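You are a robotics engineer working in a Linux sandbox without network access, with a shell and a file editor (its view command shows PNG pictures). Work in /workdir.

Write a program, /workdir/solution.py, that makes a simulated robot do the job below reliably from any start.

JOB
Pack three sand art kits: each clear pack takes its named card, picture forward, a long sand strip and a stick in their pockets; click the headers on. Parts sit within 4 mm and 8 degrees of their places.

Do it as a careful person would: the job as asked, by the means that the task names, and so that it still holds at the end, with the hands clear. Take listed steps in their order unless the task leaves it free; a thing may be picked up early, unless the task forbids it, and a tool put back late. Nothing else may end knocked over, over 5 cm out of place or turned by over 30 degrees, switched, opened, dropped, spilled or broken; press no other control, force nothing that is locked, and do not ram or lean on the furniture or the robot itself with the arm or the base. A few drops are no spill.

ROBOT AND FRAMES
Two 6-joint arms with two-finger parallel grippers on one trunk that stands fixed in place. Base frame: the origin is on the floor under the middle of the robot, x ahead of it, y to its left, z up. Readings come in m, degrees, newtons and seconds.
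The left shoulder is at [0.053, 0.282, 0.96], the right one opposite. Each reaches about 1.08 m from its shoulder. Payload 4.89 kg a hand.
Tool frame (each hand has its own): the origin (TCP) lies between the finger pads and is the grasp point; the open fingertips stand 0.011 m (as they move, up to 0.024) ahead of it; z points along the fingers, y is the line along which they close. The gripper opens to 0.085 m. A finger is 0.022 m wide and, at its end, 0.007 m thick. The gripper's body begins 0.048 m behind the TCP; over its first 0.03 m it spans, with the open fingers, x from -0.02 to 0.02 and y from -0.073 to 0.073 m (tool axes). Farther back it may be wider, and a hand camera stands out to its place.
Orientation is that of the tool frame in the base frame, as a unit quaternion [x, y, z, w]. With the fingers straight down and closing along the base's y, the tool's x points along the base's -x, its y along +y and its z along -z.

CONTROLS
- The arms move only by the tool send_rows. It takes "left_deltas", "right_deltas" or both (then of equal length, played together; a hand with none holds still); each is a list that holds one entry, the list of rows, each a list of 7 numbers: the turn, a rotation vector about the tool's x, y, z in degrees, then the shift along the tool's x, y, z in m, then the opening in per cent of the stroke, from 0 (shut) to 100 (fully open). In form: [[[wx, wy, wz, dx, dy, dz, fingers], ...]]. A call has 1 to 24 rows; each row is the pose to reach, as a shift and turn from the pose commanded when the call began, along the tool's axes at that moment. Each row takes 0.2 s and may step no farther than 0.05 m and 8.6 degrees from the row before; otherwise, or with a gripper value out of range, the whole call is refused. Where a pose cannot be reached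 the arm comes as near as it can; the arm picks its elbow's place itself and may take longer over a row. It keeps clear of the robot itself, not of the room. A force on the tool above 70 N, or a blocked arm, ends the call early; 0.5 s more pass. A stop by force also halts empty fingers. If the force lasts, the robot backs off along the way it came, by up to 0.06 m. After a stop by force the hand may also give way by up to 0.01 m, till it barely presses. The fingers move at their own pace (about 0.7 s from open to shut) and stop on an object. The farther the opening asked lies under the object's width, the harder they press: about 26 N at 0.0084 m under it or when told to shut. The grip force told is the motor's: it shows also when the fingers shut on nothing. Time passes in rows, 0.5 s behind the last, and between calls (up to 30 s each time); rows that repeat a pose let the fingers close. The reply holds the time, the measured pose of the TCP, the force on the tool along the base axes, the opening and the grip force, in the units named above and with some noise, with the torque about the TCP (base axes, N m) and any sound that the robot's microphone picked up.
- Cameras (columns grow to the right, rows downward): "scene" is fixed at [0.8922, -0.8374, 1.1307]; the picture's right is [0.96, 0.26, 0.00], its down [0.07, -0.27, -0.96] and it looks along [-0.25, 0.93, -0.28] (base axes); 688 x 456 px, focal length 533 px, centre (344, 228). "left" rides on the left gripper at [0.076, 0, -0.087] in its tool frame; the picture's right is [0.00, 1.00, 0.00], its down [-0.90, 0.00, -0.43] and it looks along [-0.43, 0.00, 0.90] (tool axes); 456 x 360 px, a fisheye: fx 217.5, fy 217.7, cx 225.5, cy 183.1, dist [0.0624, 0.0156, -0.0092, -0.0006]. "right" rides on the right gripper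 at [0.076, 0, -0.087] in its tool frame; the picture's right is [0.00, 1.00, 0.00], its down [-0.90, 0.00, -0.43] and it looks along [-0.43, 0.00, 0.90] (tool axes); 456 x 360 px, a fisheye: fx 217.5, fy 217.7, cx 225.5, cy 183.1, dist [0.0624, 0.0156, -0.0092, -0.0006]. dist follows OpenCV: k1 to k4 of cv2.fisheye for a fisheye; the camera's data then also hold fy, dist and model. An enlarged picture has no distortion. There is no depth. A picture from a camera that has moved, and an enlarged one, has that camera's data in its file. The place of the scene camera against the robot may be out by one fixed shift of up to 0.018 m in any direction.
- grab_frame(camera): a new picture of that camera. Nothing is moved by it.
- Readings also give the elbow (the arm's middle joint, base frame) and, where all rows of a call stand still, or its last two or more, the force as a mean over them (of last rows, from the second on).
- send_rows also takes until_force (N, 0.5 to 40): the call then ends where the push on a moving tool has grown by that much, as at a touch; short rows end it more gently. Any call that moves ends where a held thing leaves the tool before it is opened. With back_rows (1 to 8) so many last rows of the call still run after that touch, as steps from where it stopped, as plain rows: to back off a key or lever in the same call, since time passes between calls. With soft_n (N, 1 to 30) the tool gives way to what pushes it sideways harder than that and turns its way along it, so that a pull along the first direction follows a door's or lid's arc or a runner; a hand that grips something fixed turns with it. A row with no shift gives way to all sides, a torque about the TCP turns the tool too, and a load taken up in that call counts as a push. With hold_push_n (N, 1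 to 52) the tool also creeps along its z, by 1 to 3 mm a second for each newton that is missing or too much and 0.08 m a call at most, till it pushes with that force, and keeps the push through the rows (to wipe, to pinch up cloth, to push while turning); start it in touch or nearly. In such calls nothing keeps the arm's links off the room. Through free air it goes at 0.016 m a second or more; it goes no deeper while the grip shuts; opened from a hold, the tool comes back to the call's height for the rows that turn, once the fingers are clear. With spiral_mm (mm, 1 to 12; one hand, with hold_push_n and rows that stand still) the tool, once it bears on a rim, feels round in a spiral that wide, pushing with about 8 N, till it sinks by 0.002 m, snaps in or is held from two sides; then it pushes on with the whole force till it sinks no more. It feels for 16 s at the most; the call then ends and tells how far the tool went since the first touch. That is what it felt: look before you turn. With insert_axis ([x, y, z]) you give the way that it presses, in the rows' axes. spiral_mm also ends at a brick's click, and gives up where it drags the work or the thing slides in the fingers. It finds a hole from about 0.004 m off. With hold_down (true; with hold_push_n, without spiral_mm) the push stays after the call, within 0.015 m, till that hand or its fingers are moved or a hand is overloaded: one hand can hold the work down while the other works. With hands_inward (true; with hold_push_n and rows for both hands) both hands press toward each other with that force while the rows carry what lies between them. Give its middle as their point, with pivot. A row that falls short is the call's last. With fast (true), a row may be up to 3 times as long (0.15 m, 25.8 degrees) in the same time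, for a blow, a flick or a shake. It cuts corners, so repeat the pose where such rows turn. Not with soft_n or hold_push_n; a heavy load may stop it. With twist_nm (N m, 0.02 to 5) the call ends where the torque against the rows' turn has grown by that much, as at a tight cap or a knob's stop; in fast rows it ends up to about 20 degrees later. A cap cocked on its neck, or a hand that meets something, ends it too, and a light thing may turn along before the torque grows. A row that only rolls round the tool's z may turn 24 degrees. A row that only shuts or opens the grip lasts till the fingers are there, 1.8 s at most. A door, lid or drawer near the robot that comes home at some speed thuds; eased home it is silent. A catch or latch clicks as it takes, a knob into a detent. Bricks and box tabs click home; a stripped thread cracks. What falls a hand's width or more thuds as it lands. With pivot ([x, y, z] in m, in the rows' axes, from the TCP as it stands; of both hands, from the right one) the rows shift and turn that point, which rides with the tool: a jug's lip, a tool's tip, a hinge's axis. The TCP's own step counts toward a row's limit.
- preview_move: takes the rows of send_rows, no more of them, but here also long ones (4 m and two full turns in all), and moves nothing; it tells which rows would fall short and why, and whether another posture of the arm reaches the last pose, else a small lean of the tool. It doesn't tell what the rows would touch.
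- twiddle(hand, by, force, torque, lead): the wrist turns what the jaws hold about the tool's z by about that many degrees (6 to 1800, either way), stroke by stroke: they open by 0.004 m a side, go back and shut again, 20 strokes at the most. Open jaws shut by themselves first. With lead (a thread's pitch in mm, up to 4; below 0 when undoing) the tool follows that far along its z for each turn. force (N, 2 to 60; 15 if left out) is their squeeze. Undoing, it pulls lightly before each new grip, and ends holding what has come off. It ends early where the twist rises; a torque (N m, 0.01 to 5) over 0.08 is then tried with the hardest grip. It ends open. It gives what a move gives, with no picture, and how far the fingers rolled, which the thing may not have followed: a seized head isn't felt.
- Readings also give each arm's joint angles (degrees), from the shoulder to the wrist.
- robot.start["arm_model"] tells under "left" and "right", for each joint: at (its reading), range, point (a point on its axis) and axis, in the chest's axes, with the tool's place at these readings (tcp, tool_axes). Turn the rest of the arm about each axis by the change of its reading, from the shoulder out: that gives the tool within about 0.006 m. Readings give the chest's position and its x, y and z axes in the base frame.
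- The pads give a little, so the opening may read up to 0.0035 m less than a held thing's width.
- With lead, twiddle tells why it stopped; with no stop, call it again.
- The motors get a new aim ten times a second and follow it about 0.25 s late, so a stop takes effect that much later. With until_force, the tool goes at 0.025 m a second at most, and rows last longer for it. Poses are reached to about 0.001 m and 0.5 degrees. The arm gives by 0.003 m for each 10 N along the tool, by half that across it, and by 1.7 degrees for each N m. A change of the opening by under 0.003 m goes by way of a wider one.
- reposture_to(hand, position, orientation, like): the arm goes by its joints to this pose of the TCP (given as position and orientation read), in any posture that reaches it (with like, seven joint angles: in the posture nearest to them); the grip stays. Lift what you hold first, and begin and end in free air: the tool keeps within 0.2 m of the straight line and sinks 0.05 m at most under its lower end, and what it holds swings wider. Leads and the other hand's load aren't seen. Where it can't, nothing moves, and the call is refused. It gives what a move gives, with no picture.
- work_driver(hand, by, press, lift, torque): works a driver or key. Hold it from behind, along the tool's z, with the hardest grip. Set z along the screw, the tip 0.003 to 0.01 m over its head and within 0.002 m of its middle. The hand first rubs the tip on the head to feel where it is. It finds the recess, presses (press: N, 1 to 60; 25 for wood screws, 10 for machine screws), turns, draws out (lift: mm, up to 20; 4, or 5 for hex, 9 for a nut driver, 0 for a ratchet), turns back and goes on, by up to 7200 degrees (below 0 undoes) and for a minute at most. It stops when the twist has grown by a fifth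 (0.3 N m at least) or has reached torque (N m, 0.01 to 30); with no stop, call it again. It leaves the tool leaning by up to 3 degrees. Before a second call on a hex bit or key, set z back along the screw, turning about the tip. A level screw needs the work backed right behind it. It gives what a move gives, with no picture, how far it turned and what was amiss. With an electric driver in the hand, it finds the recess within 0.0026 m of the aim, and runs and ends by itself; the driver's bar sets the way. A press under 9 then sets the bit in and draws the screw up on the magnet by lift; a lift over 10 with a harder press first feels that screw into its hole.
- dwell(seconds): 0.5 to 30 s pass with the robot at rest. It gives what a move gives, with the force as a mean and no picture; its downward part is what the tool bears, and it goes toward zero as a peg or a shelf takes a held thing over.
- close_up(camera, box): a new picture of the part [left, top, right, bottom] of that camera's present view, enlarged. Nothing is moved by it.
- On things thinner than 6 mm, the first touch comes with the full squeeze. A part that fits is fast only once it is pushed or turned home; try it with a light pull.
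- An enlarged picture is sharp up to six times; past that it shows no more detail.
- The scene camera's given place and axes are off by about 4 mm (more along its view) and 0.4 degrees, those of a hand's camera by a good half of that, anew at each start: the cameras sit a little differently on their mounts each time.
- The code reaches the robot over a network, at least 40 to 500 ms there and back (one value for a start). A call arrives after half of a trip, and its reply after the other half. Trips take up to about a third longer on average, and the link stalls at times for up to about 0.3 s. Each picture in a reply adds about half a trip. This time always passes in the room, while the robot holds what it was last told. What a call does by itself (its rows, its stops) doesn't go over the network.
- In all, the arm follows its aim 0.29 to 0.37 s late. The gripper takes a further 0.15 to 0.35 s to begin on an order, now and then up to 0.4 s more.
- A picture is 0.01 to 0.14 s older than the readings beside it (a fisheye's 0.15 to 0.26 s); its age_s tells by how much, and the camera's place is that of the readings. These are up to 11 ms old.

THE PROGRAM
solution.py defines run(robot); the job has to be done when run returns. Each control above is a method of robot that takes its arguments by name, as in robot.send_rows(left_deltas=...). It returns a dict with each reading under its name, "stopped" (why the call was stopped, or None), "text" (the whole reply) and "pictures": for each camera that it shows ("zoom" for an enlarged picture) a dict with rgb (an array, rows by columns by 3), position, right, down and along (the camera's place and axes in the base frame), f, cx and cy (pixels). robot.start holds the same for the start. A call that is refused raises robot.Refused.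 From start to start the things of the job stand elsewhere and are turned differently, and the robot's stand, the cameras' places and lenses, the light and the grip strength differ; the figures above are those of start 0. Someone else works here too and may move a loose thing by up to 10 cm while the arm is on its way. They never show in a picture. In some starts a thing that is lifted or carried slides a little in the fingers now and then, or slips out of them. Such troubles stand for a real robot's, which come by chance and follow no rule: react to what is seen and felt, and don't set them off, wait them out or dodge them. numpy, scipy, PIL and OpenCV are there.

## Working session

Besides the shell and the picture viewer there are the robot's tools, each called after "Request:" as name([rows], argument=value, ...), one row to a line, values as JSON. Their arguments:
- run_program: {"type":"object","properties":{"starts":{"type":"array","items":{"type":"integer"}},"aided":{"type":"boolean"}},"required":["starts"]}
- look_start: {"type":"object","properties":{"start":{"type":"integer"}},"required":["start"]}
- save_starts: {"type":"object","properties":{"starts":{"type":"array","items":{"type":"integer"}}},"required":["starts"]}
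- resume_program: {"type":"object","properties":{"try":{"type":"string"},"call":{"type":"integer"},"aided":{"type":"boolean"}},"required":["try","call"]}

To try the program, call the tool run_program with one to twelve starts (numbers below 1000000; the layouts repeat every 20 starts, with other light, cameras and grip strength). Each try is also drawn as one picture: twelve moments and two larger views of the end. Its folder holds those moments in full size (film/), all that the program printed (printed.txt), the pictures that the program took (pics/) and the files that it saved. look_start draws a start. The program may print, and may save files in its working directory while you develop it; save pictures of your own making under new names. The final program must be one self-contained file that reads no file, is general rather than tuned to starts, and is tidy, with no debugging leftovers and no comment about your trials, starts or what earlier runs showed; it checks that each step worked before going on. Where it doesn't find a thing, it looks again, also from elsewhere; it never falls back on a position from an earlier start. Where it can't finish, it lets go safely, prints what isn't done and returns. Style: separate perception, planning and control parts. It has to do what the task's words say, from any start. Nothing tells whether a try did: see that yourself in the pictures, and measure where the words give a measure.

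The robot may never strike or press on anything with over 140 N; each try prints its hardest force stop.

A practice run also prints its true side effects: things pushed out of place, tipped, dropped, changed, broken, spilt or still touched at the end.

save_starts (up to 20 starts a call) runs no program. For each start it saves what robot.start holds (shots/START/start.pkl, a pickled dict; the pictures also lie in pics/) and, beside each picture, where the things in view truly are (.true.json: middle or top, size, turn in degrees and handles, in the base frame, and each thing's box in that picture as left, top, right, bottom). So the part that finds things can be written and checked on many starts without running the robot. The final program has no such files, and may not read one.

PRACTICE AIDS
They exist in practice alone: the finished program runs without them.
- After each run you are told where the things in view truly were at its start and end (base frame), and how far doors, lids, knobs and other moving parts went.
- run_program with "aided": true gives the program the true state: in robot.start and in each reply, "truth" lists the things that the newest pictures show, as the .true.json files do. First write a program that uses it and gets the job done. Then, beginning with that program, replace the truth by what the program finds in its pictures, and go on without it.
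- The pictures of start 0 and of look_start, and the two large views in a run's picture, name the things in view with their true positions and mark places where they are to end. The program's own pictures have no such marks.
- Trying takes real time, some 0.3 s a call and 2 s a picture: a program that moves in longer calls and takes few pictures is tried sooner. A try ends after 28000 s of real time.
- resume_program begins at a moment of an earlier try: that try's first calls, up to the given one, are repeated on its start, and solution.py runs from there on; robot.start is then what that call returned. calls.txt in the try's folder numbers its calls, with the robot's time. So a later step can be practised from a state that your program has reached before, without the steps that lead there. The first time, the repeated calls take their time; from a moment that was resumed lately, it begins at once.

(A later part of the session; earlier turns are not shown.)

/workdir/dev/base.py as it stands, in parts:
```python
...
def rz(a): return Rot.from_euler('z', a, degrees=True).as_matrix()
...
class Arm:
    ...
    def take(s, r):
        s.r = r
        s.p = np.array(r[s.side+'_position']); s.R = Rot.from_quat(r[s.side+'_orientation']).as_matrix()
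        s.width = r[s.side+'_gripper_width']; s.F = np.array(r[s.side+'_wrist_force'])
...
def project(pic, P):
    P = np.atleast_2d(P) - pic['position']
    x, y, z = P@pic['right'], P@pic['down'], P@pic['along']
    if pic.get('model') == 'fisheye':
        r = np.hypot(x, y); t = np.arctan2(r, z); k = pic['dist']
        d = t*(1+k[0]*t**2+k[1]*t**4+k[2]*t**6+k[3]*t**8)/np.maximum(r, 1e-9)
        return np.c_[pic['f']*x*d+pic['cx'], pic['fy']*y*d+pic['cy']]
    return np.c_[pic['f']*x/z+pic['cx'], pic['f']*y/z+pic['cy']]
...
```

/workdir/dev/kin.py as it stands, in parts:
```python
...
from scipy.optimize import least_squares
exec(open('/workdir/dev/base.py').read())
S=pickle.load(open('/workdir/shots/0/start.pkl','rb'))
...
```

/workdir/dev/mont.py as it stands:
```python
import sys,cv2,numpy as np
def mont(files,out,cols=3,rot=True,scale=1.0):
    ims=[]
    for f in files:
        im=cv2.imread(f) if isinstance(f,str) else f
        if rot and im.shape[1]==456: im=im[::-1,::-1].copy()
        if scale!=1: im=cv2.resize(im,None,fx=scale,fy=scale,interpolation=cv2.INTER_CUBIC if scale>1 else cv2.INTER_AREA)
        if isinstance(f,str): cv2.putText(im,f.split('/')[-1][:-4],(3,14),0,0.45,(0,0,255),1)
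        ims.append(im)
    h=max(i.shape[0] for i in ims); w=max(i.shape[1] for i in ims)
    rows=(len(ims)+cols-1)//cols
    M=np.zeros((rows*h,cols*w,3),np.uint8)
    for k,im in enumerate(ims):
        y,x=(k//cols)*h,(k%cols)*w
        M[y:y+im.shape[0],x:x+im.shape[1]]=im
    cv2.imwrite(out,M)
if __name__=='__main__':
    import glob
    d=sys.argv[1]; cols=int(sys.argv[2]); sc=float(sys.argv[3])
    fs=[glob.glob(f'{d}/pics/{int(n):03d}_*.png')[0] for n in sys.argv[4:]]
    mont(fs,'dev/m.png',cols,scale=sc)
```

Request:
run_program(starts=[0])

```text
start 0: the program ran to its end; ended at 63 s after 72 calls; force stops 0; side effects: none; picture: runs/005_start0/film.png
truly, at the start (base frame, m): fish card middle [0.759, 0.42, 0.824], turned -90.0 degrees; car card middle [0.815, 0.342, 0.824], turned -90.0 degrees; deer card middle [0.703, 0.498, 0.824], turned -90.0 degrees; long sand strip middle [0.702, -0.095, 0.798], turned -90.0 degrees; long bamboo stick middle [0.704, -0.139, 0.809], turned -90.0 degrees; long sand strip middle [0.762, -0.095, 0.798], turned -90.0 degrees; long bamboo stick middle [0.764, -0.139, 0.809], turned -90.0 degrees; long sand strip middle [0.822, -0.095, 0.798], turned -90.0 degrees; long bamboo stick middle [0.824, -0.139, 0.809], turned -90.0 degrees; red header middle [0.881, -0.175, 0.781], turned -116.0 degrees; red header middle [0.893, -0.309, 0.781], turned 95.0 degrees; red header middle [0.756, -0.225, 0.781], turned 57.0 degrees; clear triple pack middle [0.756, 0.115, 0.829], turned -90.0 degrees
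truly, at the end (base frame, m): fish card middle [0.759, 0.42, 0.824], turned -90.0 degrees; car card middle [0.815, 0.342, 0.824], turned -90.0 degrees; deer card middle [0.703, 0.498, 0.824], turned -90.0 degrees; long sand strip middle [0.702, -0.095, 0.798], turned -90.0 degrees; long bamboo stick middle [0.704, -0.139, 0.809], turned -90.0 degrees; long sand strip middle [0.762, -0.095, 0.798], turned -90.0 degrees; long bamboo stick middle [0.764, -0.139, 0.809], turned -90.0 degrees; long sand strip middle [0.822, -0.095, 0.798], turned -90.0 degrees; long bamboo stick middle [0.824, -0.139, 0.809], turned -90.0 degrees; red header middle [0.881, -0.175, 0.781], turned -116.0 degrees; red header middle [0.893, -0.309, 0.781], turned 95.0 degrees; red header middle [0.756, -0.225, 0.781], turned 57.0 degrees; clear triple pack middle [0.756, 0.115, 0.829], turned -90.0 degrees
[0.661 0.115 0.925] [0.6628 0.1169 0.928 ]
[0.723 0.115 0.953] [0.7215 0.1134 0.9513]
[0.659 0.171 0.945] [0.6586 0.1705 0.9442]
[0.688 0.182 0.975] [0.6889 0.1814 0.975 ]
[0.694 0.129 0.964] [0.6946 0.1298 0.9645]
[0.635 0.13  0.875] [0.6336 0.1299 0.8761]
[0.697 0.133 0.94 ] [0.6975 0.1351 0.9399]
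[0.661 0.06  0.925] [0.6599 0.0592 0.9246]
[0.723 0.06  0.953] [0.724  0.0605 0.9536]
[0.659 0.004 0.945] [0.6587 0.005  0.9449]
[ 0.688 -0.007  0.975] [ 0.6887 -0.0069  0.9746]
[0.694 0.046 0.964] [0.6945 0.0449 0.9641]
[0.635 0.045 0.875] [0.6351 0.0453 0.8773]
[0.697 0.042 0.94 ] [0.6972 0.0421 0.9404]
```

```bash
cd /workdir; ls runs/005_start0; cat > dev/rect.py <<'EOF'
import numpy as np, cv2, pickle, json
from scipy.spatial.transform import Rotation as Rot
exec(open('/workdir/dev/base.py').read())
def load(run,n):
    import glob
    f=glob.glob(f'/workdir/runs/{run}*/pics/{n:03d}_*.json'); f=[x for x in f if 'true' not in x][0]
    d=json.load(open(f)); d={k:(np.array(v) if isinstance(v,list) else v) for k,v in d.items()}
    d['rgb']=cv2.imread(f[:-5]+'.png')[:,:,::-1].copy(); return d
def corrected(pic,c):
    p=dict(pic); C=np.c_[pic['right'],pic['down'],pic['along']]
    p['position']=pic['position']+C@c[:3]; C=C@Rot.from_rotvec(c[3:6]).as_matrix()
    p['right'],p['down'],p['along']=C.T
    return p
def rect(pic,O,U,V,ur,vr,s=8,grid=5,gain=None):
    "plane O+u*U+v*V (mm); u to the right, v up"
    u=np.arange(ur[0],ur[1],1/s)+0.5/s; v=np.arange(vr[1],vr[0],-1/s)-0.5/s
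    uu,vv=np.meshgrid(u,v); P=np.array(O)+(uu.reshape(-1,1)*np.array(U)+vv.reshape(-1,1)*np.array(V))/1000
    q=project(pic,P).reshape(*uu.shape,2).astype(np.float32)-0.5
    im=cv2.remap(np.ascontiguousarray(pic['rgb'][:,:,::-1]),q[...,0],q[...,1],cv2.INTER_CUBIC)
    if gain: im=np.clip((im.astype(float)-gain[0])*255/(gain[1]-gain[0]),0,255).astype(np.uint8)
    if grid:
        for g in range(int(np.ceil(ur[0]/grid))*grid,int(ur[1])+1,grid):
            x=int((g-ur[0])*s); cv2.line(im,(x,0),(x,8),(0,0,255),1); cv2.line(im,(x,im.shape[0]-8),(x,im.shape[0]),(0,0,255),1)
            if g%(2*grid)==0: cv2.putText(im,str(g),(x-8,20),0,0.35,(0,0,255),1)
        for g in range(int(np.ceil(vr[0]/grid))*grid,int(vr[1])+1,grid):
            y=int((vr[1]-g)*s); cv2.line(im,(0,y),(8,y),(0,0,255),1); cv2.line(im,(im.shape[1]-8,y),(im.shape[1],y),(0,0,255),1)
            if g%(2*grid)==0: cv2.putText(im,str(g),(10,y+4),0,0.35,(0,0,255),1)
    return im
EOF
python3 -c "
exec(open('dev/rect.py').read())
log=pickle.load(open('runs/005_start0/cal.pkl','rb'))
ims=[rect(log[i]['zooms'][0],[0.756,0.115,0.782],[0,-1,0],[1,0,0],(-160,160),(-60,20),4,10) for i in (0,1,2)]
ims.append(rect(log[5]['zooms'][0],[0.725,0.115,0.76],[0,-1,0],[0,0,1],(-160,160),(-10,40),4,10))
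cv2.imwrite('dev/m.png',np.vstack(ims))
print(log[0]['r']['text'])
"
```

```text
cal.pkl
calls.txt
film
film.png
pics
printed.txt
solution.py
taken
```

View /workdir/dev/m.png

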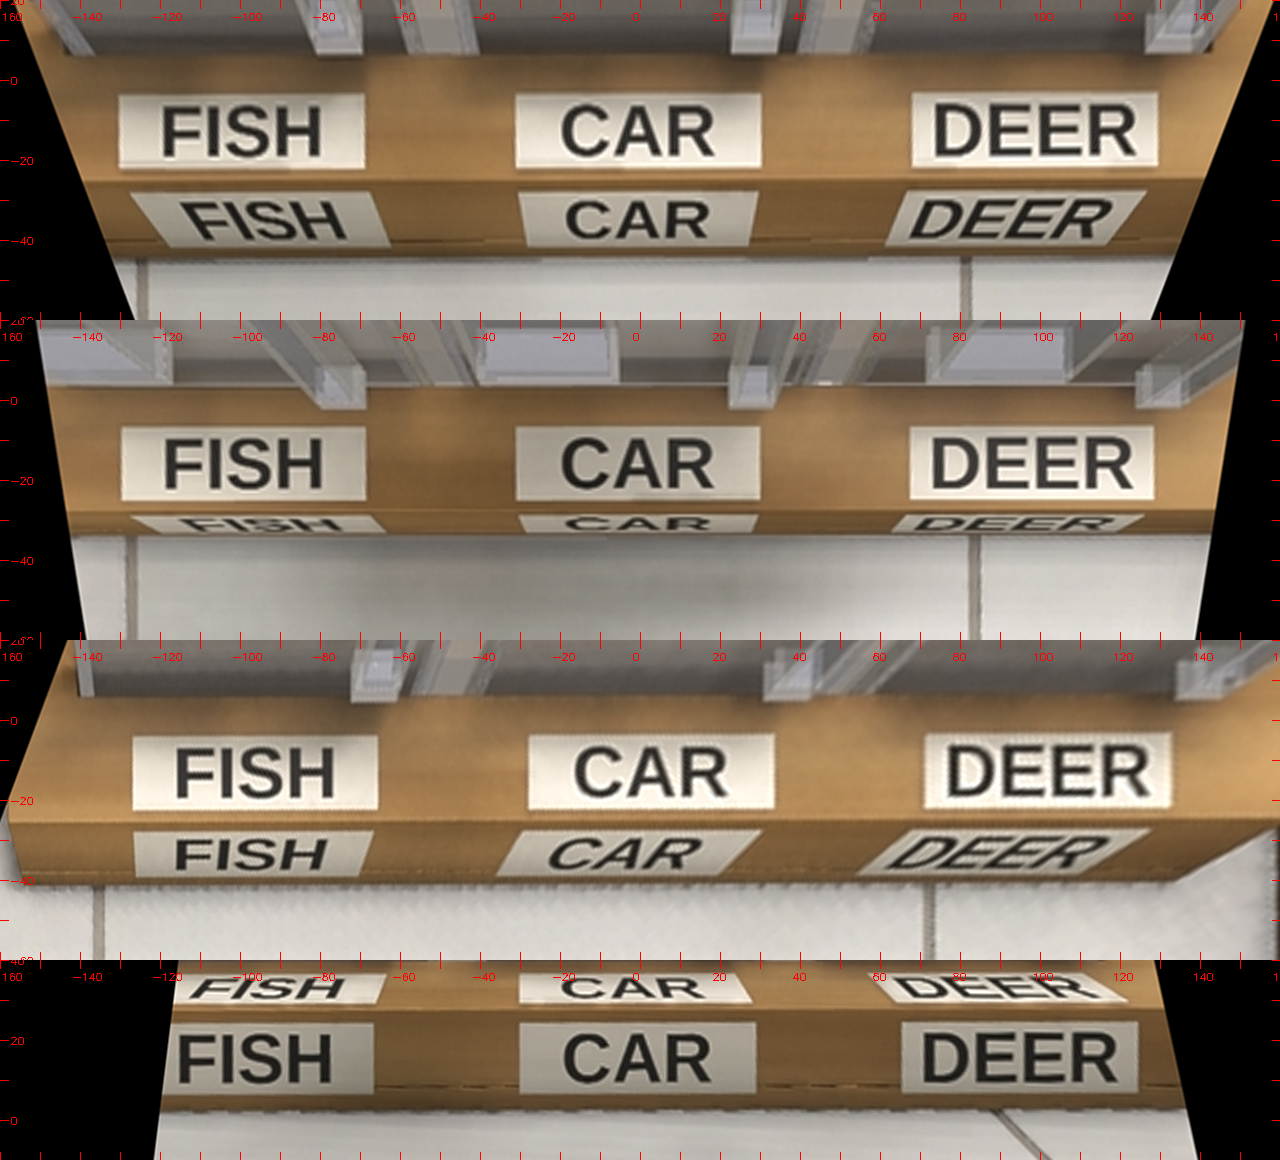

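```bash
cd /workdir; cat > dev/cal0.py <<'EOF'
exec(open('/workdir/dev/rect.py').read())
from scipy.optimize import least_squares
from scipy.ndimage import map_coordinates, gaussian_filter1d
import sys
log=pickle.load(open('/workdir/runs/005_start0/cal.pkl','rb'))
useZoom=int(sys.argv[1]); free=sys.argv[2] if len(sys.argv)>2 else ''
def segs(g):
    x0,y0,zt,pitch,hw,xa,xb,xf,za,zb,yaw=g
    S=[]
    for k in (-1,0,1):
        y=k*pitch
        c=[[xa,y-hw,zt],[xb,y-hw,zt],[xb,y+hw,zt],[xa,y+hw,zt]]
        d=[[xf,y-hw,za],[xf,y-hw,zb],[xf,y+hw,zb],[xf,y+hw,za]]
        for q in (c,d):
            q=np.array(q)@rz(yaw).T+[x0,y0,0]
            for i in range(4): S.append((q[i],q[(i+1)%4],q.mean(0)))
    return S
g=np.array([0.756,0.115,0.788,0.096,0.030,-0.029,-0.011,-0.032,0.767,0.785,0])
cal={'left':np.zeros(6),'right':np.zeros(6)}
def measure(pic,cp,S,w):
    ch=pic['rgb'].astype(float); ch=ch[...,2]*1.5-ch[...,0]*0.5
    out=[]
    for j,(A,B,C) in enumerate(S):
        n=8 if np.linalg.norm(B-A)>0.03 else 3
        t=np.linspace(0.15,0.85,n); P=A+(B-A)*t[:,None]
        q=project(cp,P); tg=project(cp,P+(B-A)*0.01)-q; tg/=np.linalg.norm(tg,axis=1)[:,None]
        nr=np.c_[-tg[:,1],tg[:,0]]; inw=project(cp,C)-q; dist=(nr*inw).sum(1); nr*=np.sign(dist)[:,None]
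        for i in range(n):
            if abs(dist[i])<5*(1 if useZoom else 0.6): continue
            s=np.arange(-w,w+.01,0.25); pts=q[i]+s[None,:,None]*nr[i]+np.arange(-2,3)[:,None,None]*tg[i]
            H,W=ch.shape
            if pts.min()<2 or pts[...,0].max()>W-3 or pts[...,1].max()>H-3: continue
            pr=map_coordinates(ch,[pts[...,1]-.5,pts[...,0]-.5],order=1).mean(0)
            d=gaussian_filter1d(pr,3,order=1,mode='nearest')*4; k=np.argmax(d)
            if k<2 or k>len(d)-3 or d[k]<12: continue
            o=0.5*(d[k-1]-d[k+1])/(d[k-1]-2*d[k]+d[k+1])
            out.append((j,t[i],*(q[i]+nr[i]*(s[k]+o*0.25)),*nr[i]))
    return np.array(out)
def pics():
    for v in log:
        p=v['zooms'][0] if useZoom else v['pic']
        yield v['side'],p
x=np.r_[g,np.zeros(12),0,0,0,0,0]
def unpack(x): return x[:11],{'left':x[11:17],'right':x[17:23]}
def camx(p,side,x):
    cp=corrected(p,unpack(x)[1][side])
    if 'f' in free:
        k=1+x[24+(side=='right')]; cp['f']=cp['f']*k
        if 'fy' in cp: cp['fy']=cp['fy']*k
    return cp
for it,w in enumerate([8,5,3,2.5] if useZoom else [5,3,2,2]):
    S=segs(x[:11]); M=[measure(p,camx(p,s,x),S,w) for s,p in pics()]
    def res(x,split=False):
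        S=segs(x[:11]); A=np.array([s[0] for s in S]); B=np.array([s[1] for s in S]); R=[]
        for (s,p),m in zip(pics(),M):
            j=m[:,0].astype(int); P=A[j]+(B[j]-A[j])*m[:,1:2]
            R.append(((project(camx(p,s,x),P)-m[:,2:4])*m[:,4:6]).sum(1)-x[23])
        if split: return R
        return np.r_[np.concatenate(R),(x[0]-0.756)*1e4,x[24:]*1]
    r=least_squares(res,x,loss='soft_l1' if it<2 else 'cauchy',f_scale=0.3,x_scale=1e-3); x=r.x
    print(it,len(r.fun),np.median(abs(r.fun)))
np.set_printoptions(precision=3,suppress=True,linewidth=150)
print('geom',x[:10]*1000,x[10]); 
for s in ('left','right'): c=unpack(x)[1][s]; print(s,c[:3]*1000,np.degrees(c[3:]))
print('bias',x[23],'f',x[24:26])
print([ (len(r),round(float(np.median(abs(r))),2)) for r in res(x,True)])
pickle.dump(unpack(x)[1],open('/workdir/dev/cal_start0.pkl','wb'))
EOF
python3 dev/cal0.py 0; python3 dev/cal0.py 0 f;  python3 dev/cal0.py 1 f; python3 dev/cal0.py 1
```

```text
0 1328 0.14652990586213427
1 1375 0.14104055835858062
2 1360 0.13408186109341733
3 1341 0.1301866996448344
geom [756.    114.8   787.075  95.679  29.471 -26.254  -8.125 -28.738 765.918 783.346] 0.07623415206277945
left [-0.017  0.074  2.643] [-0.017 -0.063  0.012]
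right [-0.336 -1.86  -0.226] [ 0.141  0.028 -0.046]
bias 0.20616763091427934 f [0. 0.]
[(120, 0.14), (81, 0.16), (111, 0.16), (79, 0.18), (83, 0.11), (123, 0.15), (89, 0.11), (117, 0.12), (82, 0.12), (98, 0.14), (78, 0.14), (83, 0.12), (108, 0.13), (84, 0.1)]
0 1328 0.14257007555025325
1 1376 0.13033314454251554
2 1361 0.1304045265357454
3 1346 0.12744712096010846
geom [756.    114.819 787.065  95.626  29.46  -26.254  -8.109 -28.731 765.909 783.361] 0.07734763760839204
left [-0.002  0.159 -1.008] [-0.    -0.066  0.014]
right [-0.089 -1.934  1.903] [ 0.13  -0.018 -0.046]
bias 0.19734551415274318 f [ 0.014 -0.007]
[(120, 0.14), (81, 0.16), (111, 0.13), (79, 0.17), (83, 0.11), (123, 0.13), (91, 0.1), (117, 0.12), (81, 0.11), (98, 0.14), (78, 0.14), (82, 0.12), (113, 0.14), (84, 0.11)]
0 1446 0.15529528612533156
1 1535 0.13470190973646579
2 1533 0.1131604354123392
3 1536 0.11343611592400997
geom [756.    114.794 787.233  95.876  29.631 -26.159  -8.443 -28.871 765.763 783.422] 0.0427624573747211
left [-0.108 -0.061 -1.251] [-0.007 -0.106  0.063]
right [-0.219 -1.779  4.535] [ 0.22  -0.052  0.028]
bias 0.13377630071552268 f [ 0.013 -0.02 ]
[(132, 0.06), (84, 0.19), (132, 0.09), (84, 0.15), (84, 0.09), (124, 0.09), (132, 0.07), (132, 0.16), (84, 0.23), (128, 0.11), (84, 0.1), (84, 0.24), (123, 0.11), (124, 0.13)]
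0 1446 0.17622863549323176
1 1534 0.15688091049830644
2 1532 0.12499859082554787
3 1535 0.12481734158496186
geom [756.    114.783 787.212  95.93   29.645 -26.177  -8.461 -28.862 765.701 783.36 ] 0.061982598127101565
left [-0.167 -0.299  1.921] [-0.053 -0.094  0.046]
right [-0.688 -1.533 -1.034] [0.264 0.04  0.017]
bias 0.13852837339972998 f [0. 0.]
[(132, 0.06), (84, 0.2), (132, 0.1), (84, 0.12), (84, 0.13), (123, 0.1), (132, 0.06), (132, 0.15), (84, 0.23), (128, 0.14), (84, 0.14), (84, 0.25), (123, 0.14), (124, 0.18)]
```

```bash
cd /workdir; python3 -c "
exec(open('dev/rect.py').read())
cal=pickle.load(open('dev/cal_start0.pkl','rb'))
L=lambda r,n,s='left': corrected(load(r,n),cal[s])
O=[0.756,0.115,0.892]
def two(a,b,O,U,V,vr,gain):
    A=rect(L('004',a),O,U,V,(-52,0),vr,13,5,gain); B=rect(L('004',b),O,U,V,(0,52),vr,13,5,gain)
    return np.hstack([A,B])
ims=[two(14,15,O,[0,-1,0],[1,0,0],(-16,14),(90,255)),two(21,22,O,[0,-1,0],[1,0,0],(-16,14),(90,230)),two(5,6,[0.745,0.115,0.892],[0,-1,0],[0,0,1],(-20,6),(90,230))]
cv2.imwrite('dev/m.png',np.vstack(ims))
"
```

```text
(no output)
```

View /workdir/dev/m.png

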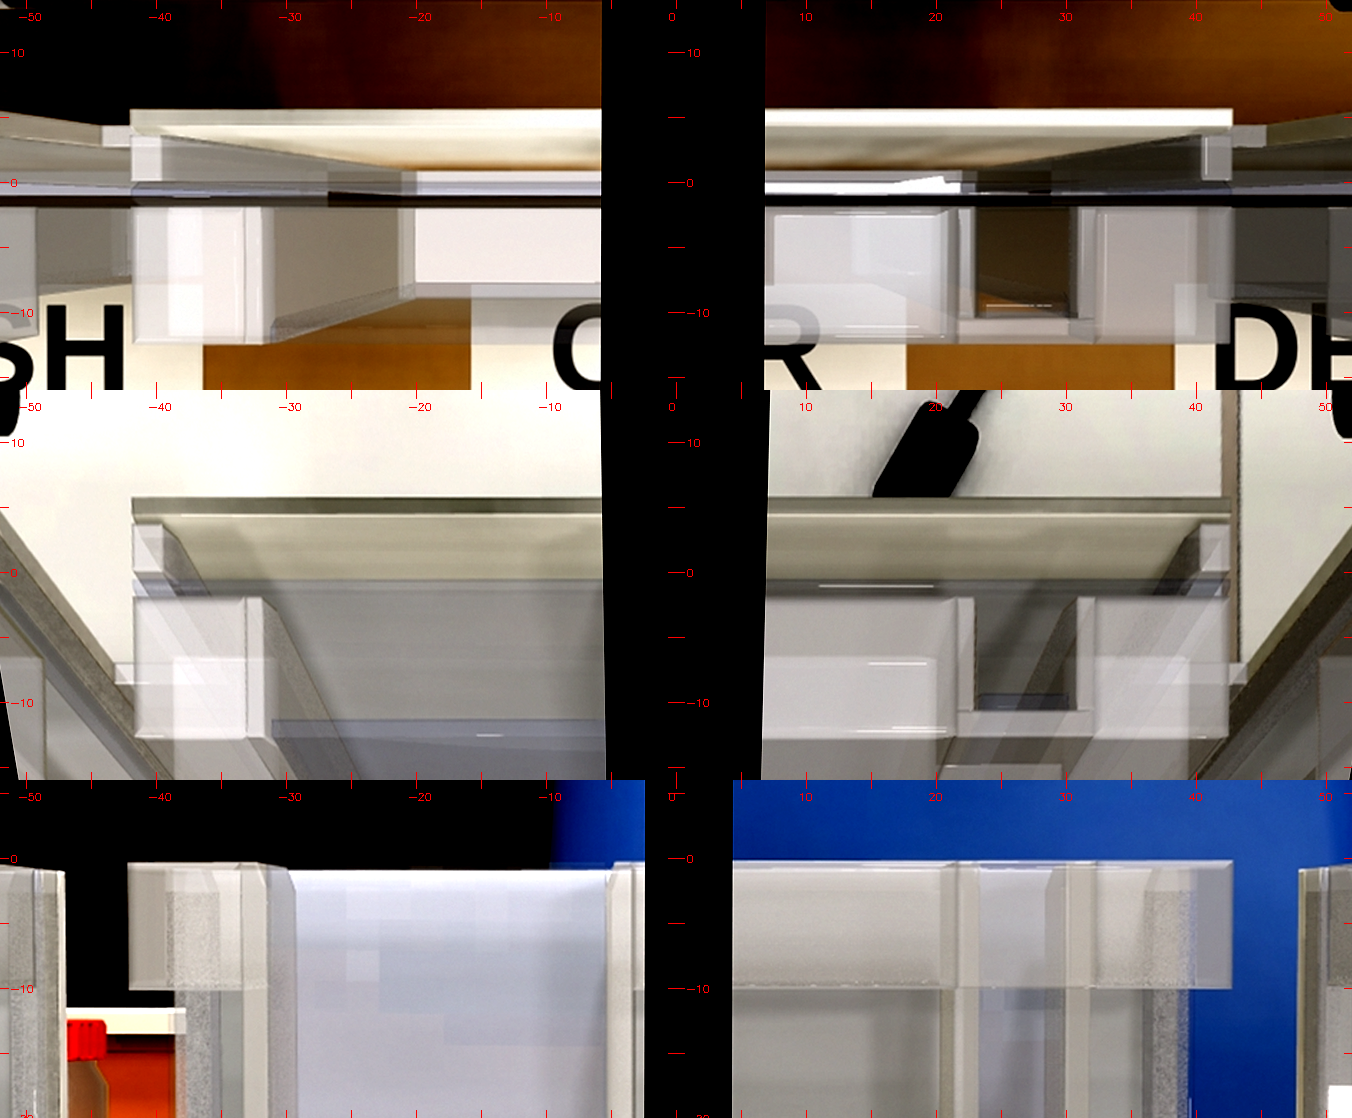

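```bash
cd /workdir; python3 -c "
exec(open('dev/rect.py').read())
cal=pickle.load(open('dev/cal_start0.pkl','rb'))
L=lambda r,n,s='left': corrected(load(r,n),cal[s])
a=rect(L('004',29,'right'),[0.815,0.3035,0.76],[1,0,0],[0,0,1],(-20,20),(-2,130),5,5)
b=rect(L('004',30,'right'),[0.756,-0.025,0.76],[1,0,0],[0,0,1],(-35,35),(0,132),5,5)
c=rect(L('003',21,'right'),[0.702,-0.117,0.76],[0,-1,0],[0,0,1],(-45,45),(-2,130),5,5)
d=rect(L('004',35,'right'),[0.702,-0.095,0.76],[1,0,0],[0,0,1],(-20,20),(-2,130),5,5)
h=L('003',24,'right'); U=rz(57)@[-1,0,0]
e=rect(h,[0.756,-0.225,0.76],U,[0,0,1],(-60,60),(-15,50),5,5)
f=rect(h,np.array([0.756,-0.225,0.76])+rz(57)@[0,0.012,0],U,[0,0,1],(-60,60),(-15,50),5,5)
top=np.hstack([a,b,c,d]); bot=np.hstack([e,f]); bot=np.pad(bot,((0,0),(0,top.shape[1]-bot.shape[1]),(0,0)))
cv2.imwrite('dev/m.png',np.vstack([top,bot]))
"
```

```text
(no output)
```

View /workdir/dev/m.png

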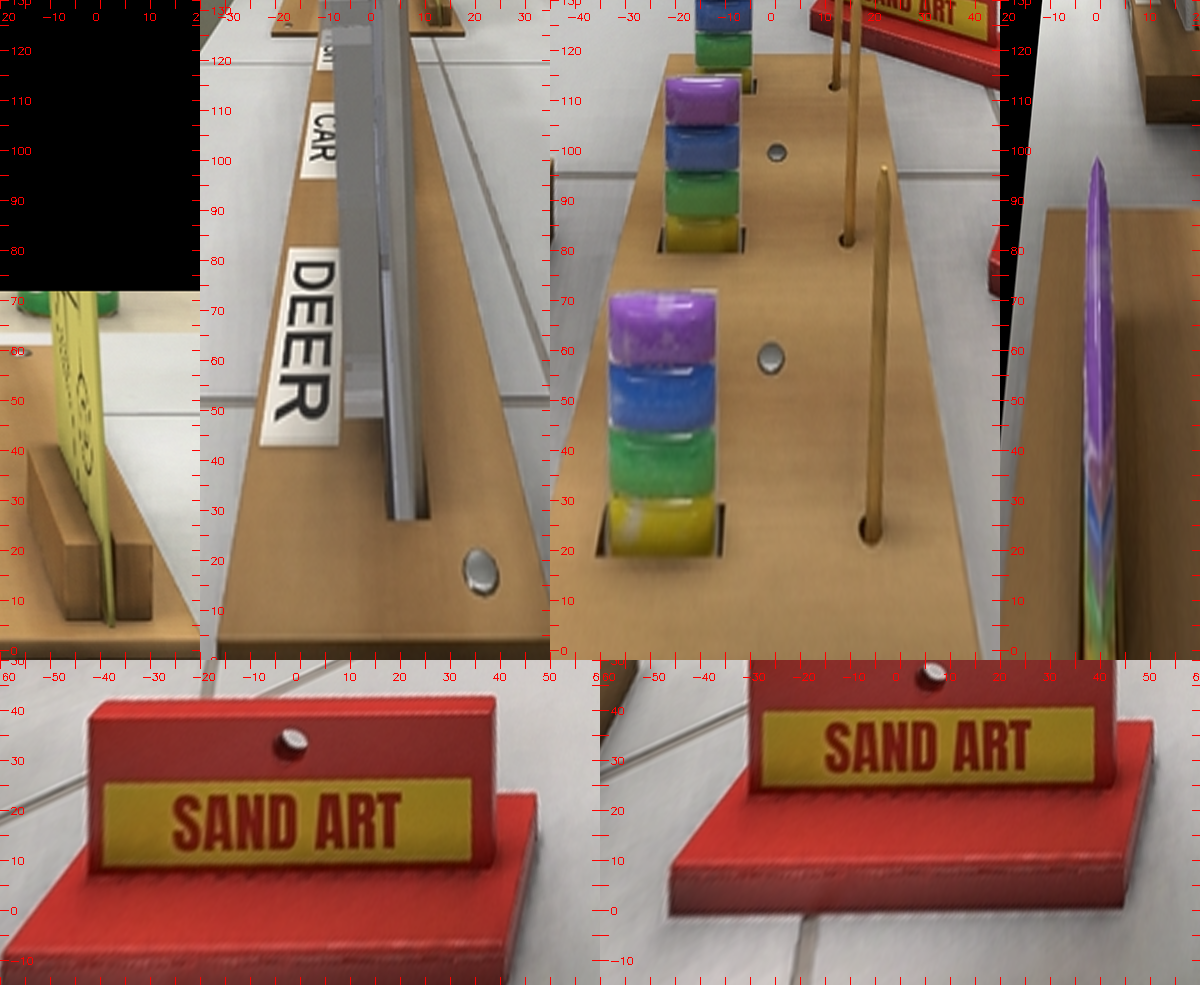

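```bash
cd /workdir; cat > dev/base2.py <<'EOF'
import numpy as np, cv2, pickle
from scipy.spatial.transform import Rotation as Rot
np.set_printoptions(precision=4,suppress=True,linewidth=160)
DOWN = np.diag([-1.0, 1.0, -1.0])
def rz(a): return Rot.from_euler('z', a, degrees=True).as_matrix()
def ry(a): return Rot.from_euler('y', a, degrees=True).as_matrix()
def rx(a): return Rot.from_euler('x', a, degrees=True).as_matrix()
CAM_P = np.array([0.076, 0, -0.087])
def project(pic, P):
    P = np.atleast_2d(P) - pic['position']
    x, y, z = P@pic['right'], P@pic['down'], P@pic['along']
    if pic.get('model') == 'fisheye':
        r = np.hypot(x, y); t = np.arctan2(r, z); k = pic['dist']
        d = t*(1+k[0]*t**2+k[1]*t**4+k[2]*t**6+k[3]*t**8)/np.maximum(r, 1e-9)
        return np.c_[pic['f']*x*d+pic['cx'], pic['fy']*y*d+pic['cy']]
    return np.c_[pic['f']*x/z+pic['cx'], pic['f']*y/z+pic['cy']]
def aim(c, t, yaw=None):
    c=np.array(c,float); al = np.array(t, float)-c; al /= np.linalg.norm(al)
    if yaw is None: yaw=np.degrees(np.arctan2(al[1],al[0]))
    rt = rz(yaw)@[0,1,0]; rt = rt-al*(rt@al); rt /= np.linalg.norm(rt)
    R = np.c_[rt, np.cross(al, rt), al]@np.c_[[0,1,0],[-0.9026,0,-0.4305],[-0.4305,0,0.9026]].T
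    return c-R@CAM_P, Rot.from_matrix(R).as_matrix()
LOG=[]
class Arm:
    def __init__(s, robot, side):
        s.robot, s.side = robot, side
        s.take(robot.start); s.cp, s.cR = s.p, s.R
        s.grip = min(100, s.width/0.085*100)
    def take(s, r):
        s.r = r
        s.p = np.array(r[s.side+'_position']); s.R = Rot.from_quat(r[s.side+'_orientation']).as_matrix()
        s.width = r[s.side+'_gripper_width']; s.F = np.array(r[s.side+'_wrist_force'])
    def move(s, p=None, R=None, grip=None, step=0.04, turn=7, hold=1, tag='', **kw):
        p = s.cp if p is None else np.array(p, float); R = s.cR if R is None else R
        if grip is not None: s.grip = grip
        while True:
            d = s.cR.T @ (p - s.cp); w = Rot.from_matrix(s.cR.T @ R).as_rotvec(degrees=True)
            n = max(1, int(np.ceil(max(np.linalg.norm(d)/step, np.linalg.norm(w)/turn))))
            m = min(n, 24-hold)
            rows = [[*(w*k/n), *(d*k/n), s.grip] for k in range(1, m+1)]
            if m==n: rows += [rows[-1]]*hold
            r = s.robot.send_rows(**{s.side+'_deltas': [[[float(x) for x in q] for q in rows]]}, **kw)
            s.take(r)
            s.cp = s.cp + s.cR@d*m/n; s.cR = s.cR@Rot.from_rotvec(w*m/n,degrees=True).as_matrix()
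            extra=[l for l in r['text'].split('\n') if not l.startswith(('left','right','chest','clock'))]
            if r['stopped']: s.cp,s.cR=s.p,s.R
            if m == n or r['stopped']:
                if tag or extra or r['stopped']: print(tag,s.side,'t',r['clock'],'err',((s.p-p)*1000).round(1),Rot.from_matrix(s.R@R.T).as_rotvec(degrees=True).round(2),'F',s.F,'M',r[s.side+'_moment'],'w',s.width,r[s.side+'_gripper_force'],r['stopped'] or '',extra or '')
                return r
    def tip(s,p,R=None,**kw):
        R=s.cR if R is None else R
        return s.move(np.array(p)-R[:,2]*0.024,R,**kw)
    def shot(s,tag,pts):
        r=s.robot.grab_frame(camera=s.side); pic=r['pictures'][s.side]; zs=[]
        for P,half in pts:
            u, v = project(pic, P)[0]; H, W = pic['rgb'].shape[:2]
            u = min(max(u, half), W-half); v = min(max(v, half), H-half)
            zs.append(s.robot.close_up(camera=s.side, box=[int(u-half), int(v-half), int(u+half), int(v+half)])['pictures']['zoom'])
        LOG.append(dict(tag=tag,side=s.side,pic=pic,zooms=zs,r={k:v for k,v in r.items() if k!='pictures'}))
        pickle.dump(LOG,open('log.pkl','wb'))
EOF
cat dev/base2.py > solution.py; cat >> solution.py <<'EOF'

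def run(robot):
    L, R = Arm(robot,'left'), Arm(robot,'right')
    M = np.array([0.756,0.1145,0.8918])
    def pk(u,v,z=0): return M+np.array([v,-u,z])/1000
    R.move(*aim(M+[-0.19,-0.11,0.015],M+[0,0,0.02]),tag='obs')
    RL = rx(-20)@rz(-90)@DOWN
    top=np.array([0.8165,0.342,0.883])
    L.tip(top+[0,0,0.03],RL,grip=30,tag='hover')
    L.move(tag='settle'); L.move(tag='settle')
    L.shot('hover',[(top-[0,0,0.03],90)])
    L.tip(top+[0,0,-0.014],step=0.02,tag='down')
    L.move(grip=0,hold=3,tag='shut')
    L.shot('shut',[(top-[0,0,0.03],90)])
    L.tip(top+[0,0,0.01],step=0.01,tag='lift')
    L.tip(top+[0,0,0.125],tag='lift')
    t=pk(0,1.95,104+4)
    L.tip(t,tag='over'); L.move(tag='settle')
    L.shot('card',[(M+[0,0,0.03],100),(M+[0,0.035,0],40)])
    R.shot('card',[(M+[0,0,0.04],100),(M,55)])
    L.tip(t-[0,0,0.012],step=0.003,until_force=3,tag='in')
    R.shot('card in',[(M,55)])
    L.tip(pk(0,1.95+0.0,6),step=0.01,until_force=5,tag='in')
    R.shot('card in',[(M-[0,0,0.04],100)])
    L.move(grip=20,hold=2,tag='open')
    R.shot('card rel',[(M-[0,0,0.04],100)])
    L.tip(pk(0,0,60),tag='up')
    L.move(*aim(M+[-0.19,0.11,0.015],M+[0,0,0.02]),grip=100,tag='obs')
EOF
```

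```text
(no output)
```

Request:
run_program(starts=[0])

```text
start 0: the program ran to its end; ended at 34 s after 31 calls; force stops 0; side effects: none; picture: runs/006_start0/film.png
truly, at the start (base frame, m): fish card middle [0.759, 0.42, 0.824], turned -90.0 degrees; car card middle [0.815, 0.342, 0.824], turned -90.0 degrees; deer card middle [0.703, 0.498, 0.824], turned -90.0 degrees; long sand strip middle [0.702, -0.095, 0.798], turned -90.0 degrees; long bamboo stick middle [0.704, -0.139, 0.809], turned -90.0 degrees; long sand strip middle [0.762, -0.095, 0.798], turned -90.0 degrees; long bamboo stick middle [0.764, -0.139, 0.809], turned -90.0 degrees; long sand strip middle [0.822, -0.095, 0.798], turned -90.0 degrees; long bamboo stick middle [0.824, -0.139, 0.809], turned -90.0 degrees; red header middle [0.881, -0.175, 0.781], turned -116.0 degrees; red header middle [0.893, -0.309, 0.781], turned 95.0 degrees; red header middle [0.756, -0.225, 0.781], turned 57.0 degrees; clear triple pack middle [0.756, 0.115, 0.829], turned -90.0 degrees
truly, at the end (base frame, m): fish card middle [0.759, 0.42, 0.824], turned -90.0 degrees; car card middle [0.76, 0.114, 0.83], turned -91.0 degrees; deer card middle [0.703, 0.498, 0.824], turned -90.0 degrees; long sand strip middle [0.702, -0.095, 0.798], turned -90.0 degrees; long bamboo stick middle [0.704, -0.139, 0.809], turned -90.0 degrees; long sand strip middle [0.762, -0.095, 0.798], turned -90.0 degrees; long bamboo stick middle [0.764, -0.139, 0.809], turned -90.0 degrees; long sand strip middle [0.822, -0.095, 0.798], turned -90.0 degrees; long bamboo stick middle [0.824, -0.139, 0.809], turned -90.0 degrees; red header middle [0.881, -0.175, 0.781], turned -116.0 degrees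; red header middle [0.893, -0.309, 0.781], turned 95.0 degrees; red header middle [0.756, -0.225, 0.781], turned 57.0 degrees; clear triple pack middle [0.755, 0.115, 0.829], turned -90.0 degrees; small usb plug middle [0.846, 0.077, 0.763], turned -30.0 degrees; usb lead middle [0.953, 0.133, 0.762]; large usb plug middle [0.955, 0.305, 0.763], turned -90.0 degrees
obs right t 3.1 err [-0.6 -1.4 -0.1] [-0.18  0.02  0.06] F [-0.6  0.6 -0.6] M [-0.01, 0.02, 0.0] w 0.0852 0.1  
hover left t 6.8 err [-0.5  0.7 -0.8] [-0.11  0.23 -0.12] F [-0.2  0.   0.2] M [0.0, 0.01, 0.0] w 0.0255 0.1  
settle left t 7.9 err [-0.6  0.7 -0.6] [-0.11  0.25  0.04] F [0.3 0.4 0. ] M [0.0, 0.04, 0.01] w 0.0255 0.0  
settle left t 9.0 err [-0.6  0.7 -0.7] [-0.11  0.25  0.04] F [-0.1  0.5 -0.1] M [-0.01, -0.01, -0.01] w 0.0255 0.0  
down left t 10.8 err [0.2 1.1 0.4] [-0.11  0.25  0.04] F [ 1.2  0.2 -0.3] M [0.02, 0.0, -0.02] w 0.0255 0.1  
shut left t 12.9 err [0.3 1.1 0.4] [-0.12  0.08 -0.01] F [ 0.5 -0.3  1.1] M [-0.01, -0.01, -0.03] w 0.0011 19.3  
lift left t 14.7 err [-0.3 -0.   0.4] [-0.11  0.25  0.04] F [-0.2  0.1  0. ] M [-0.02, 0.0, -0.01] w 0.0011 18.8  
lift left t 16.1 err [ 0.8  0.4 -0.1] [-0.12 -0.05  0.17] F [ 1.  -0.1 -0.7] M [0.01, 0.01, 0.03] w 0.0011 18.5  
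over left t 18.2 err [-0.2 -0.1  2.3] [-0.11 -0.07  0.09] F [-0.2  0.5 -0.4] M [0.03, -0.02, 0.01] w 0.0011 19.2  
settle left t 19.3 err [-0.1  0.2  2.3] [-0.11 -0.07  0.09] F [ 0.7  0.4 -0.2] M [0.01, 0.0, -0.03] w 0.0011 18.7  
in left t 22.1 err [-0.6  0.2  0.6] [-0.11 -0.07  0.09] F [-0.4  0.2 -0.7] M [-0.02, 0.0, -0.01] w 0.0011 18.9  
in left t 26.8 err [-0.5  0.1  1. ] [-0.12 -0.4   0.07] F [ 1.4 -0.2  0. ] M [0.03, -0.17, -0.01] w 0.0011 19.0  
open left t 28.8 err [-1.5  0.1  0.8] [-0.19  0.17  0.05] F [0.2 0.5 0.1] M [0.03, 0.04, 0.04] w 0.017 0.2  
up left t 30.4 err [-1.4 -0.5  1.4] [-0.11  0.09  0.07] F [ 0.2 -1.1 -0.2] M [0.01, 0.01, -0.02] w 0.017 0.0  
obs left t 33.5 err [-0.5  1.   0.4] [ 0.06  0.22 -0.02] F [0.4 0.1 0.2] M [0.02, 0.0, -0.02] w 0.0848 0.0
```

```bash
cd /workdir; cat > dev/showlog.py <<'EOF'
import sys,pickle,glob,cv2,numpy as np
sys.path.insert(0,'/workdir/dev')
from mont import mont
log=pickle.load(open(glob.glob(f'/workdir/runs/{sys.argv[1]}*/log.pkl')[0],'rb'))
ims=[]
for e in log:
    for z in e['zooms']:
        im=z['rgb'][::-1,::-1,::-1].copy(); cv2.putText(im,f"{len(ims)} {e['tag']} {e['side']}",(3,14),0,0.5,(0,0,255),1); ims.append(im)
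sel=[int(a) for a in sys.argv[4:]] or range(len(ims))
print(len(ims))
mont([ims[i] for i in sel],'/workdir/dev/m.png',int(sys.argv[2]),rot=False,scale=float(sys.argv[3]))
EOF
python3 dev/showlog.py 006 3 0.9
```

```text
9
```

View /workdir/dev/m.png

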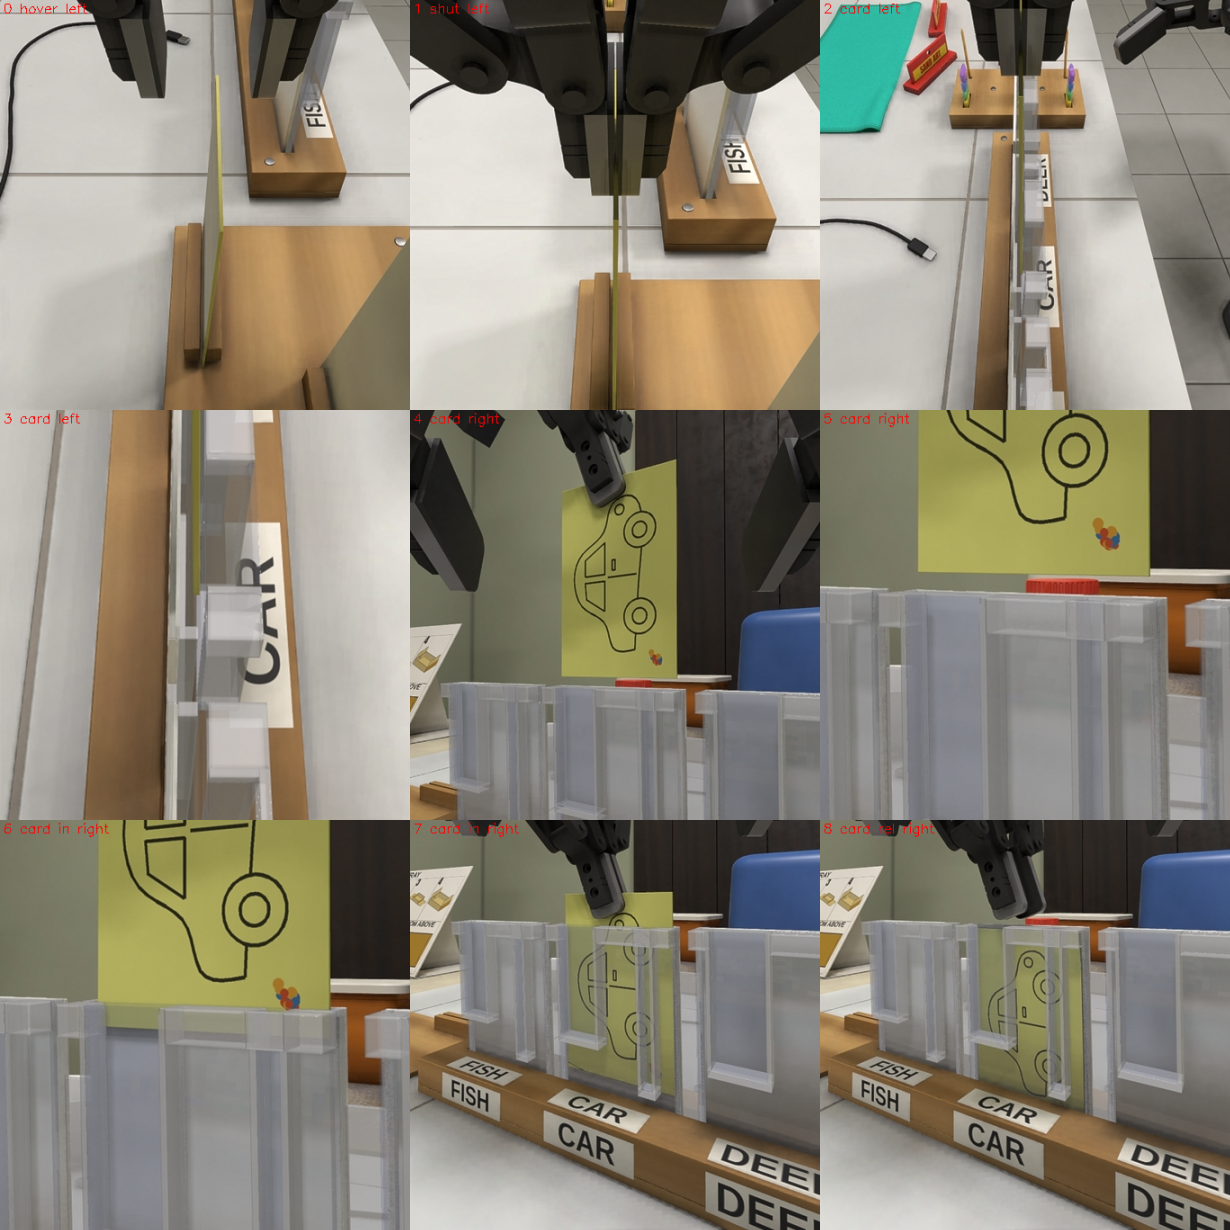

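```bash
cd /workdir; cat >> dev/base2.py <<'EOF'
    def exact(s,p,R=None,tag='',n=3):
        R=s.cR if R is None else R; p=np.array(p)-R[:,2]*0.024
        s.move(p,R,step=0.03)
        for i in range(n):
            e=p-s.p; print('   ',tag,(e*1000).round(1))
            if np.abs(e).max()<0.00025: break
            s.move(s.cp+e,R@s.R.T@s.cR)
EOF
cat dev/base2.py > solution.py; cat >> solution.py <<'EOF'

def run(robot):
    L, R = Arm(robot,'left'), Arm(robot,'right')
    M = np.array([0.756,0.1145,0.8918])
    def pk(u,v,z=0): return M+np.array([v,-u,z])/1000
    L.move(*aim(M+[-0.19,0.11,0.015],M+[0,0,0.02]),tag='obs')
    RR = rx(20)@rz(90)@DOWN
    R.tip(pk(0,0,100),RR,grip=25,tag='pos')
    for ax in range(3):
        p0=R.cp.copy(); m0=R.p.copy(); o=[]
        for k in [1,2,3,4,3,2,1,0,-1,-2]:
            R.move(p0+np.eye(3)[ax]*k*0.0005,hold=0); o.append(((R.p-m0)*1000).round(1))
        print('axis',ax); print(np.array(o).T)
    p0=R.cp.copy(); m0=R.p.copy(); o=[]
    for k in [1,2,3,4,5,6,7,8,7,6,5]:
        R.move(p0-[0,0,k*0.005],hold=0); o.append(((R.p-m0+[0,0,k*0.005])*1000).round(1))
    print(np.array(o).T)
    # strip
    top=np.array([0.762,-0.095,0.832])
    R.tip(top+[0,0,0.1]); R.exact(top+[0,0,0.02]); R.shot('hover',[(top,70)])
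    R.tip(top+[0,0,-0.014],step=0.02,tag='down'); R.move(grip=0,hold=3,tag='shut')
    R.tip(top+[0,0,0.02],step=0.01,tag='lift'); R.tip(top+[0,0,0.13],tag='lift')
    t=pk(-18.7,-6.1,54+4); R.tip(t+[0,0,0.01]); R.exact(t,tag='strip')
    R.shot('strip',[(t-[0,0,0.05],60)]); L.shot('strip',[(t-[0,0,0.03],60)])
    R.move(R.cp-[0,0,0.012],step=0.003,until_force=3,tag='in')
    R.move(R.cp-[0,0,0.040],step=0.01,until_force=5,tag='in')
    R.move(grip=25,hold=2,tag='open'); L.shot('strip rel',[(M-[0,0,0.03],80)])
    R.tip(pk(0,0,60),tag='up')
    # stick
    top=np.array([0.765,-0.140,0.854])
    R.tip(top+[0,0,0.1]); R.exact(top+[0,0,0.02]); R.shot('hover',[(top,70)])
    R.tip(top+[0,0,-0.018],step=0.02,tag='down'); R.move(grip=0,hold=3,tag='shut')
    R.tip(top+[0,0,0.02],step=0.01,tag='lift'); R.tip(top+[0,0,0.13],tag='lift')
    t=pk(26.5+2,-6.1,72+4); R.tip(t+[0,0,0.01]); R.exact(t,tag='stick')
    R.shot('stick',[(t-[0,0,0.06],60)]); L.shot('stick',[(t-[0,0,0.035],70)])
    R.move(R.cp-[0,0,0.012],step=0.003,until_force=3,tag='in')
    R.move(R.cp-[0,0,0.058],step=0.01,until_force=5,tag='in')
    R.move(grip=25,hold=2,tag='open'); L.shot('stick rel',[(M-[0,0,0.04],80)])
    R.tip(pk(0,0,60),tag='up')
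    # header
    top=np.array([0.756,-0.225,0.802]); RH=rz(57-90)@RR
    R.tip(top+[0,0,0.15],RH,grip=35); R.exact(top+[0,0,0.02]); R.shot('hover',[(top,90)])
    R.tip(top+[0,0,-0.022],step=0.02,tag='down'); R.move(grip=0,hold=3,tag='shut')
    R.tip(top+[0,0,0.02],step=0.01,tag='lift'); R.tip(top+[0,0,0.17],tag='lift')
    t=pk(0,-3.4,20+70); R.tip(t,RR)
    L.shot('under',[(t-[0,0,0.02],60),(t+[0,0.03,-0.02],36),(t+[0,-0.03,-0.02],36)])
    t=pk(0,-3.4,20+4); R.exact(t,ry(-1.9)@RR,tag='header')
    R.shot('header',[(t-[0,0,0.02],100)]); L.shot('header',[(t-[0,0,0.02],60)])
    for i in range(10):
        r=R.move(R.cp-[0,0,0.002],step=0.002,tag='press')
        if R.F[2]>30: break
    L.shot('header on',[(M,60)])
    R.move(R.cp+[0,0,0.005],step=0.002,tag='rel')
    R.move(grip=25,hold=2,tag='open'); R.move(R.cp+[0,0,0.05]); L.shot('header rel',[(M,60)])
EOF
```

```text
(no output)
```

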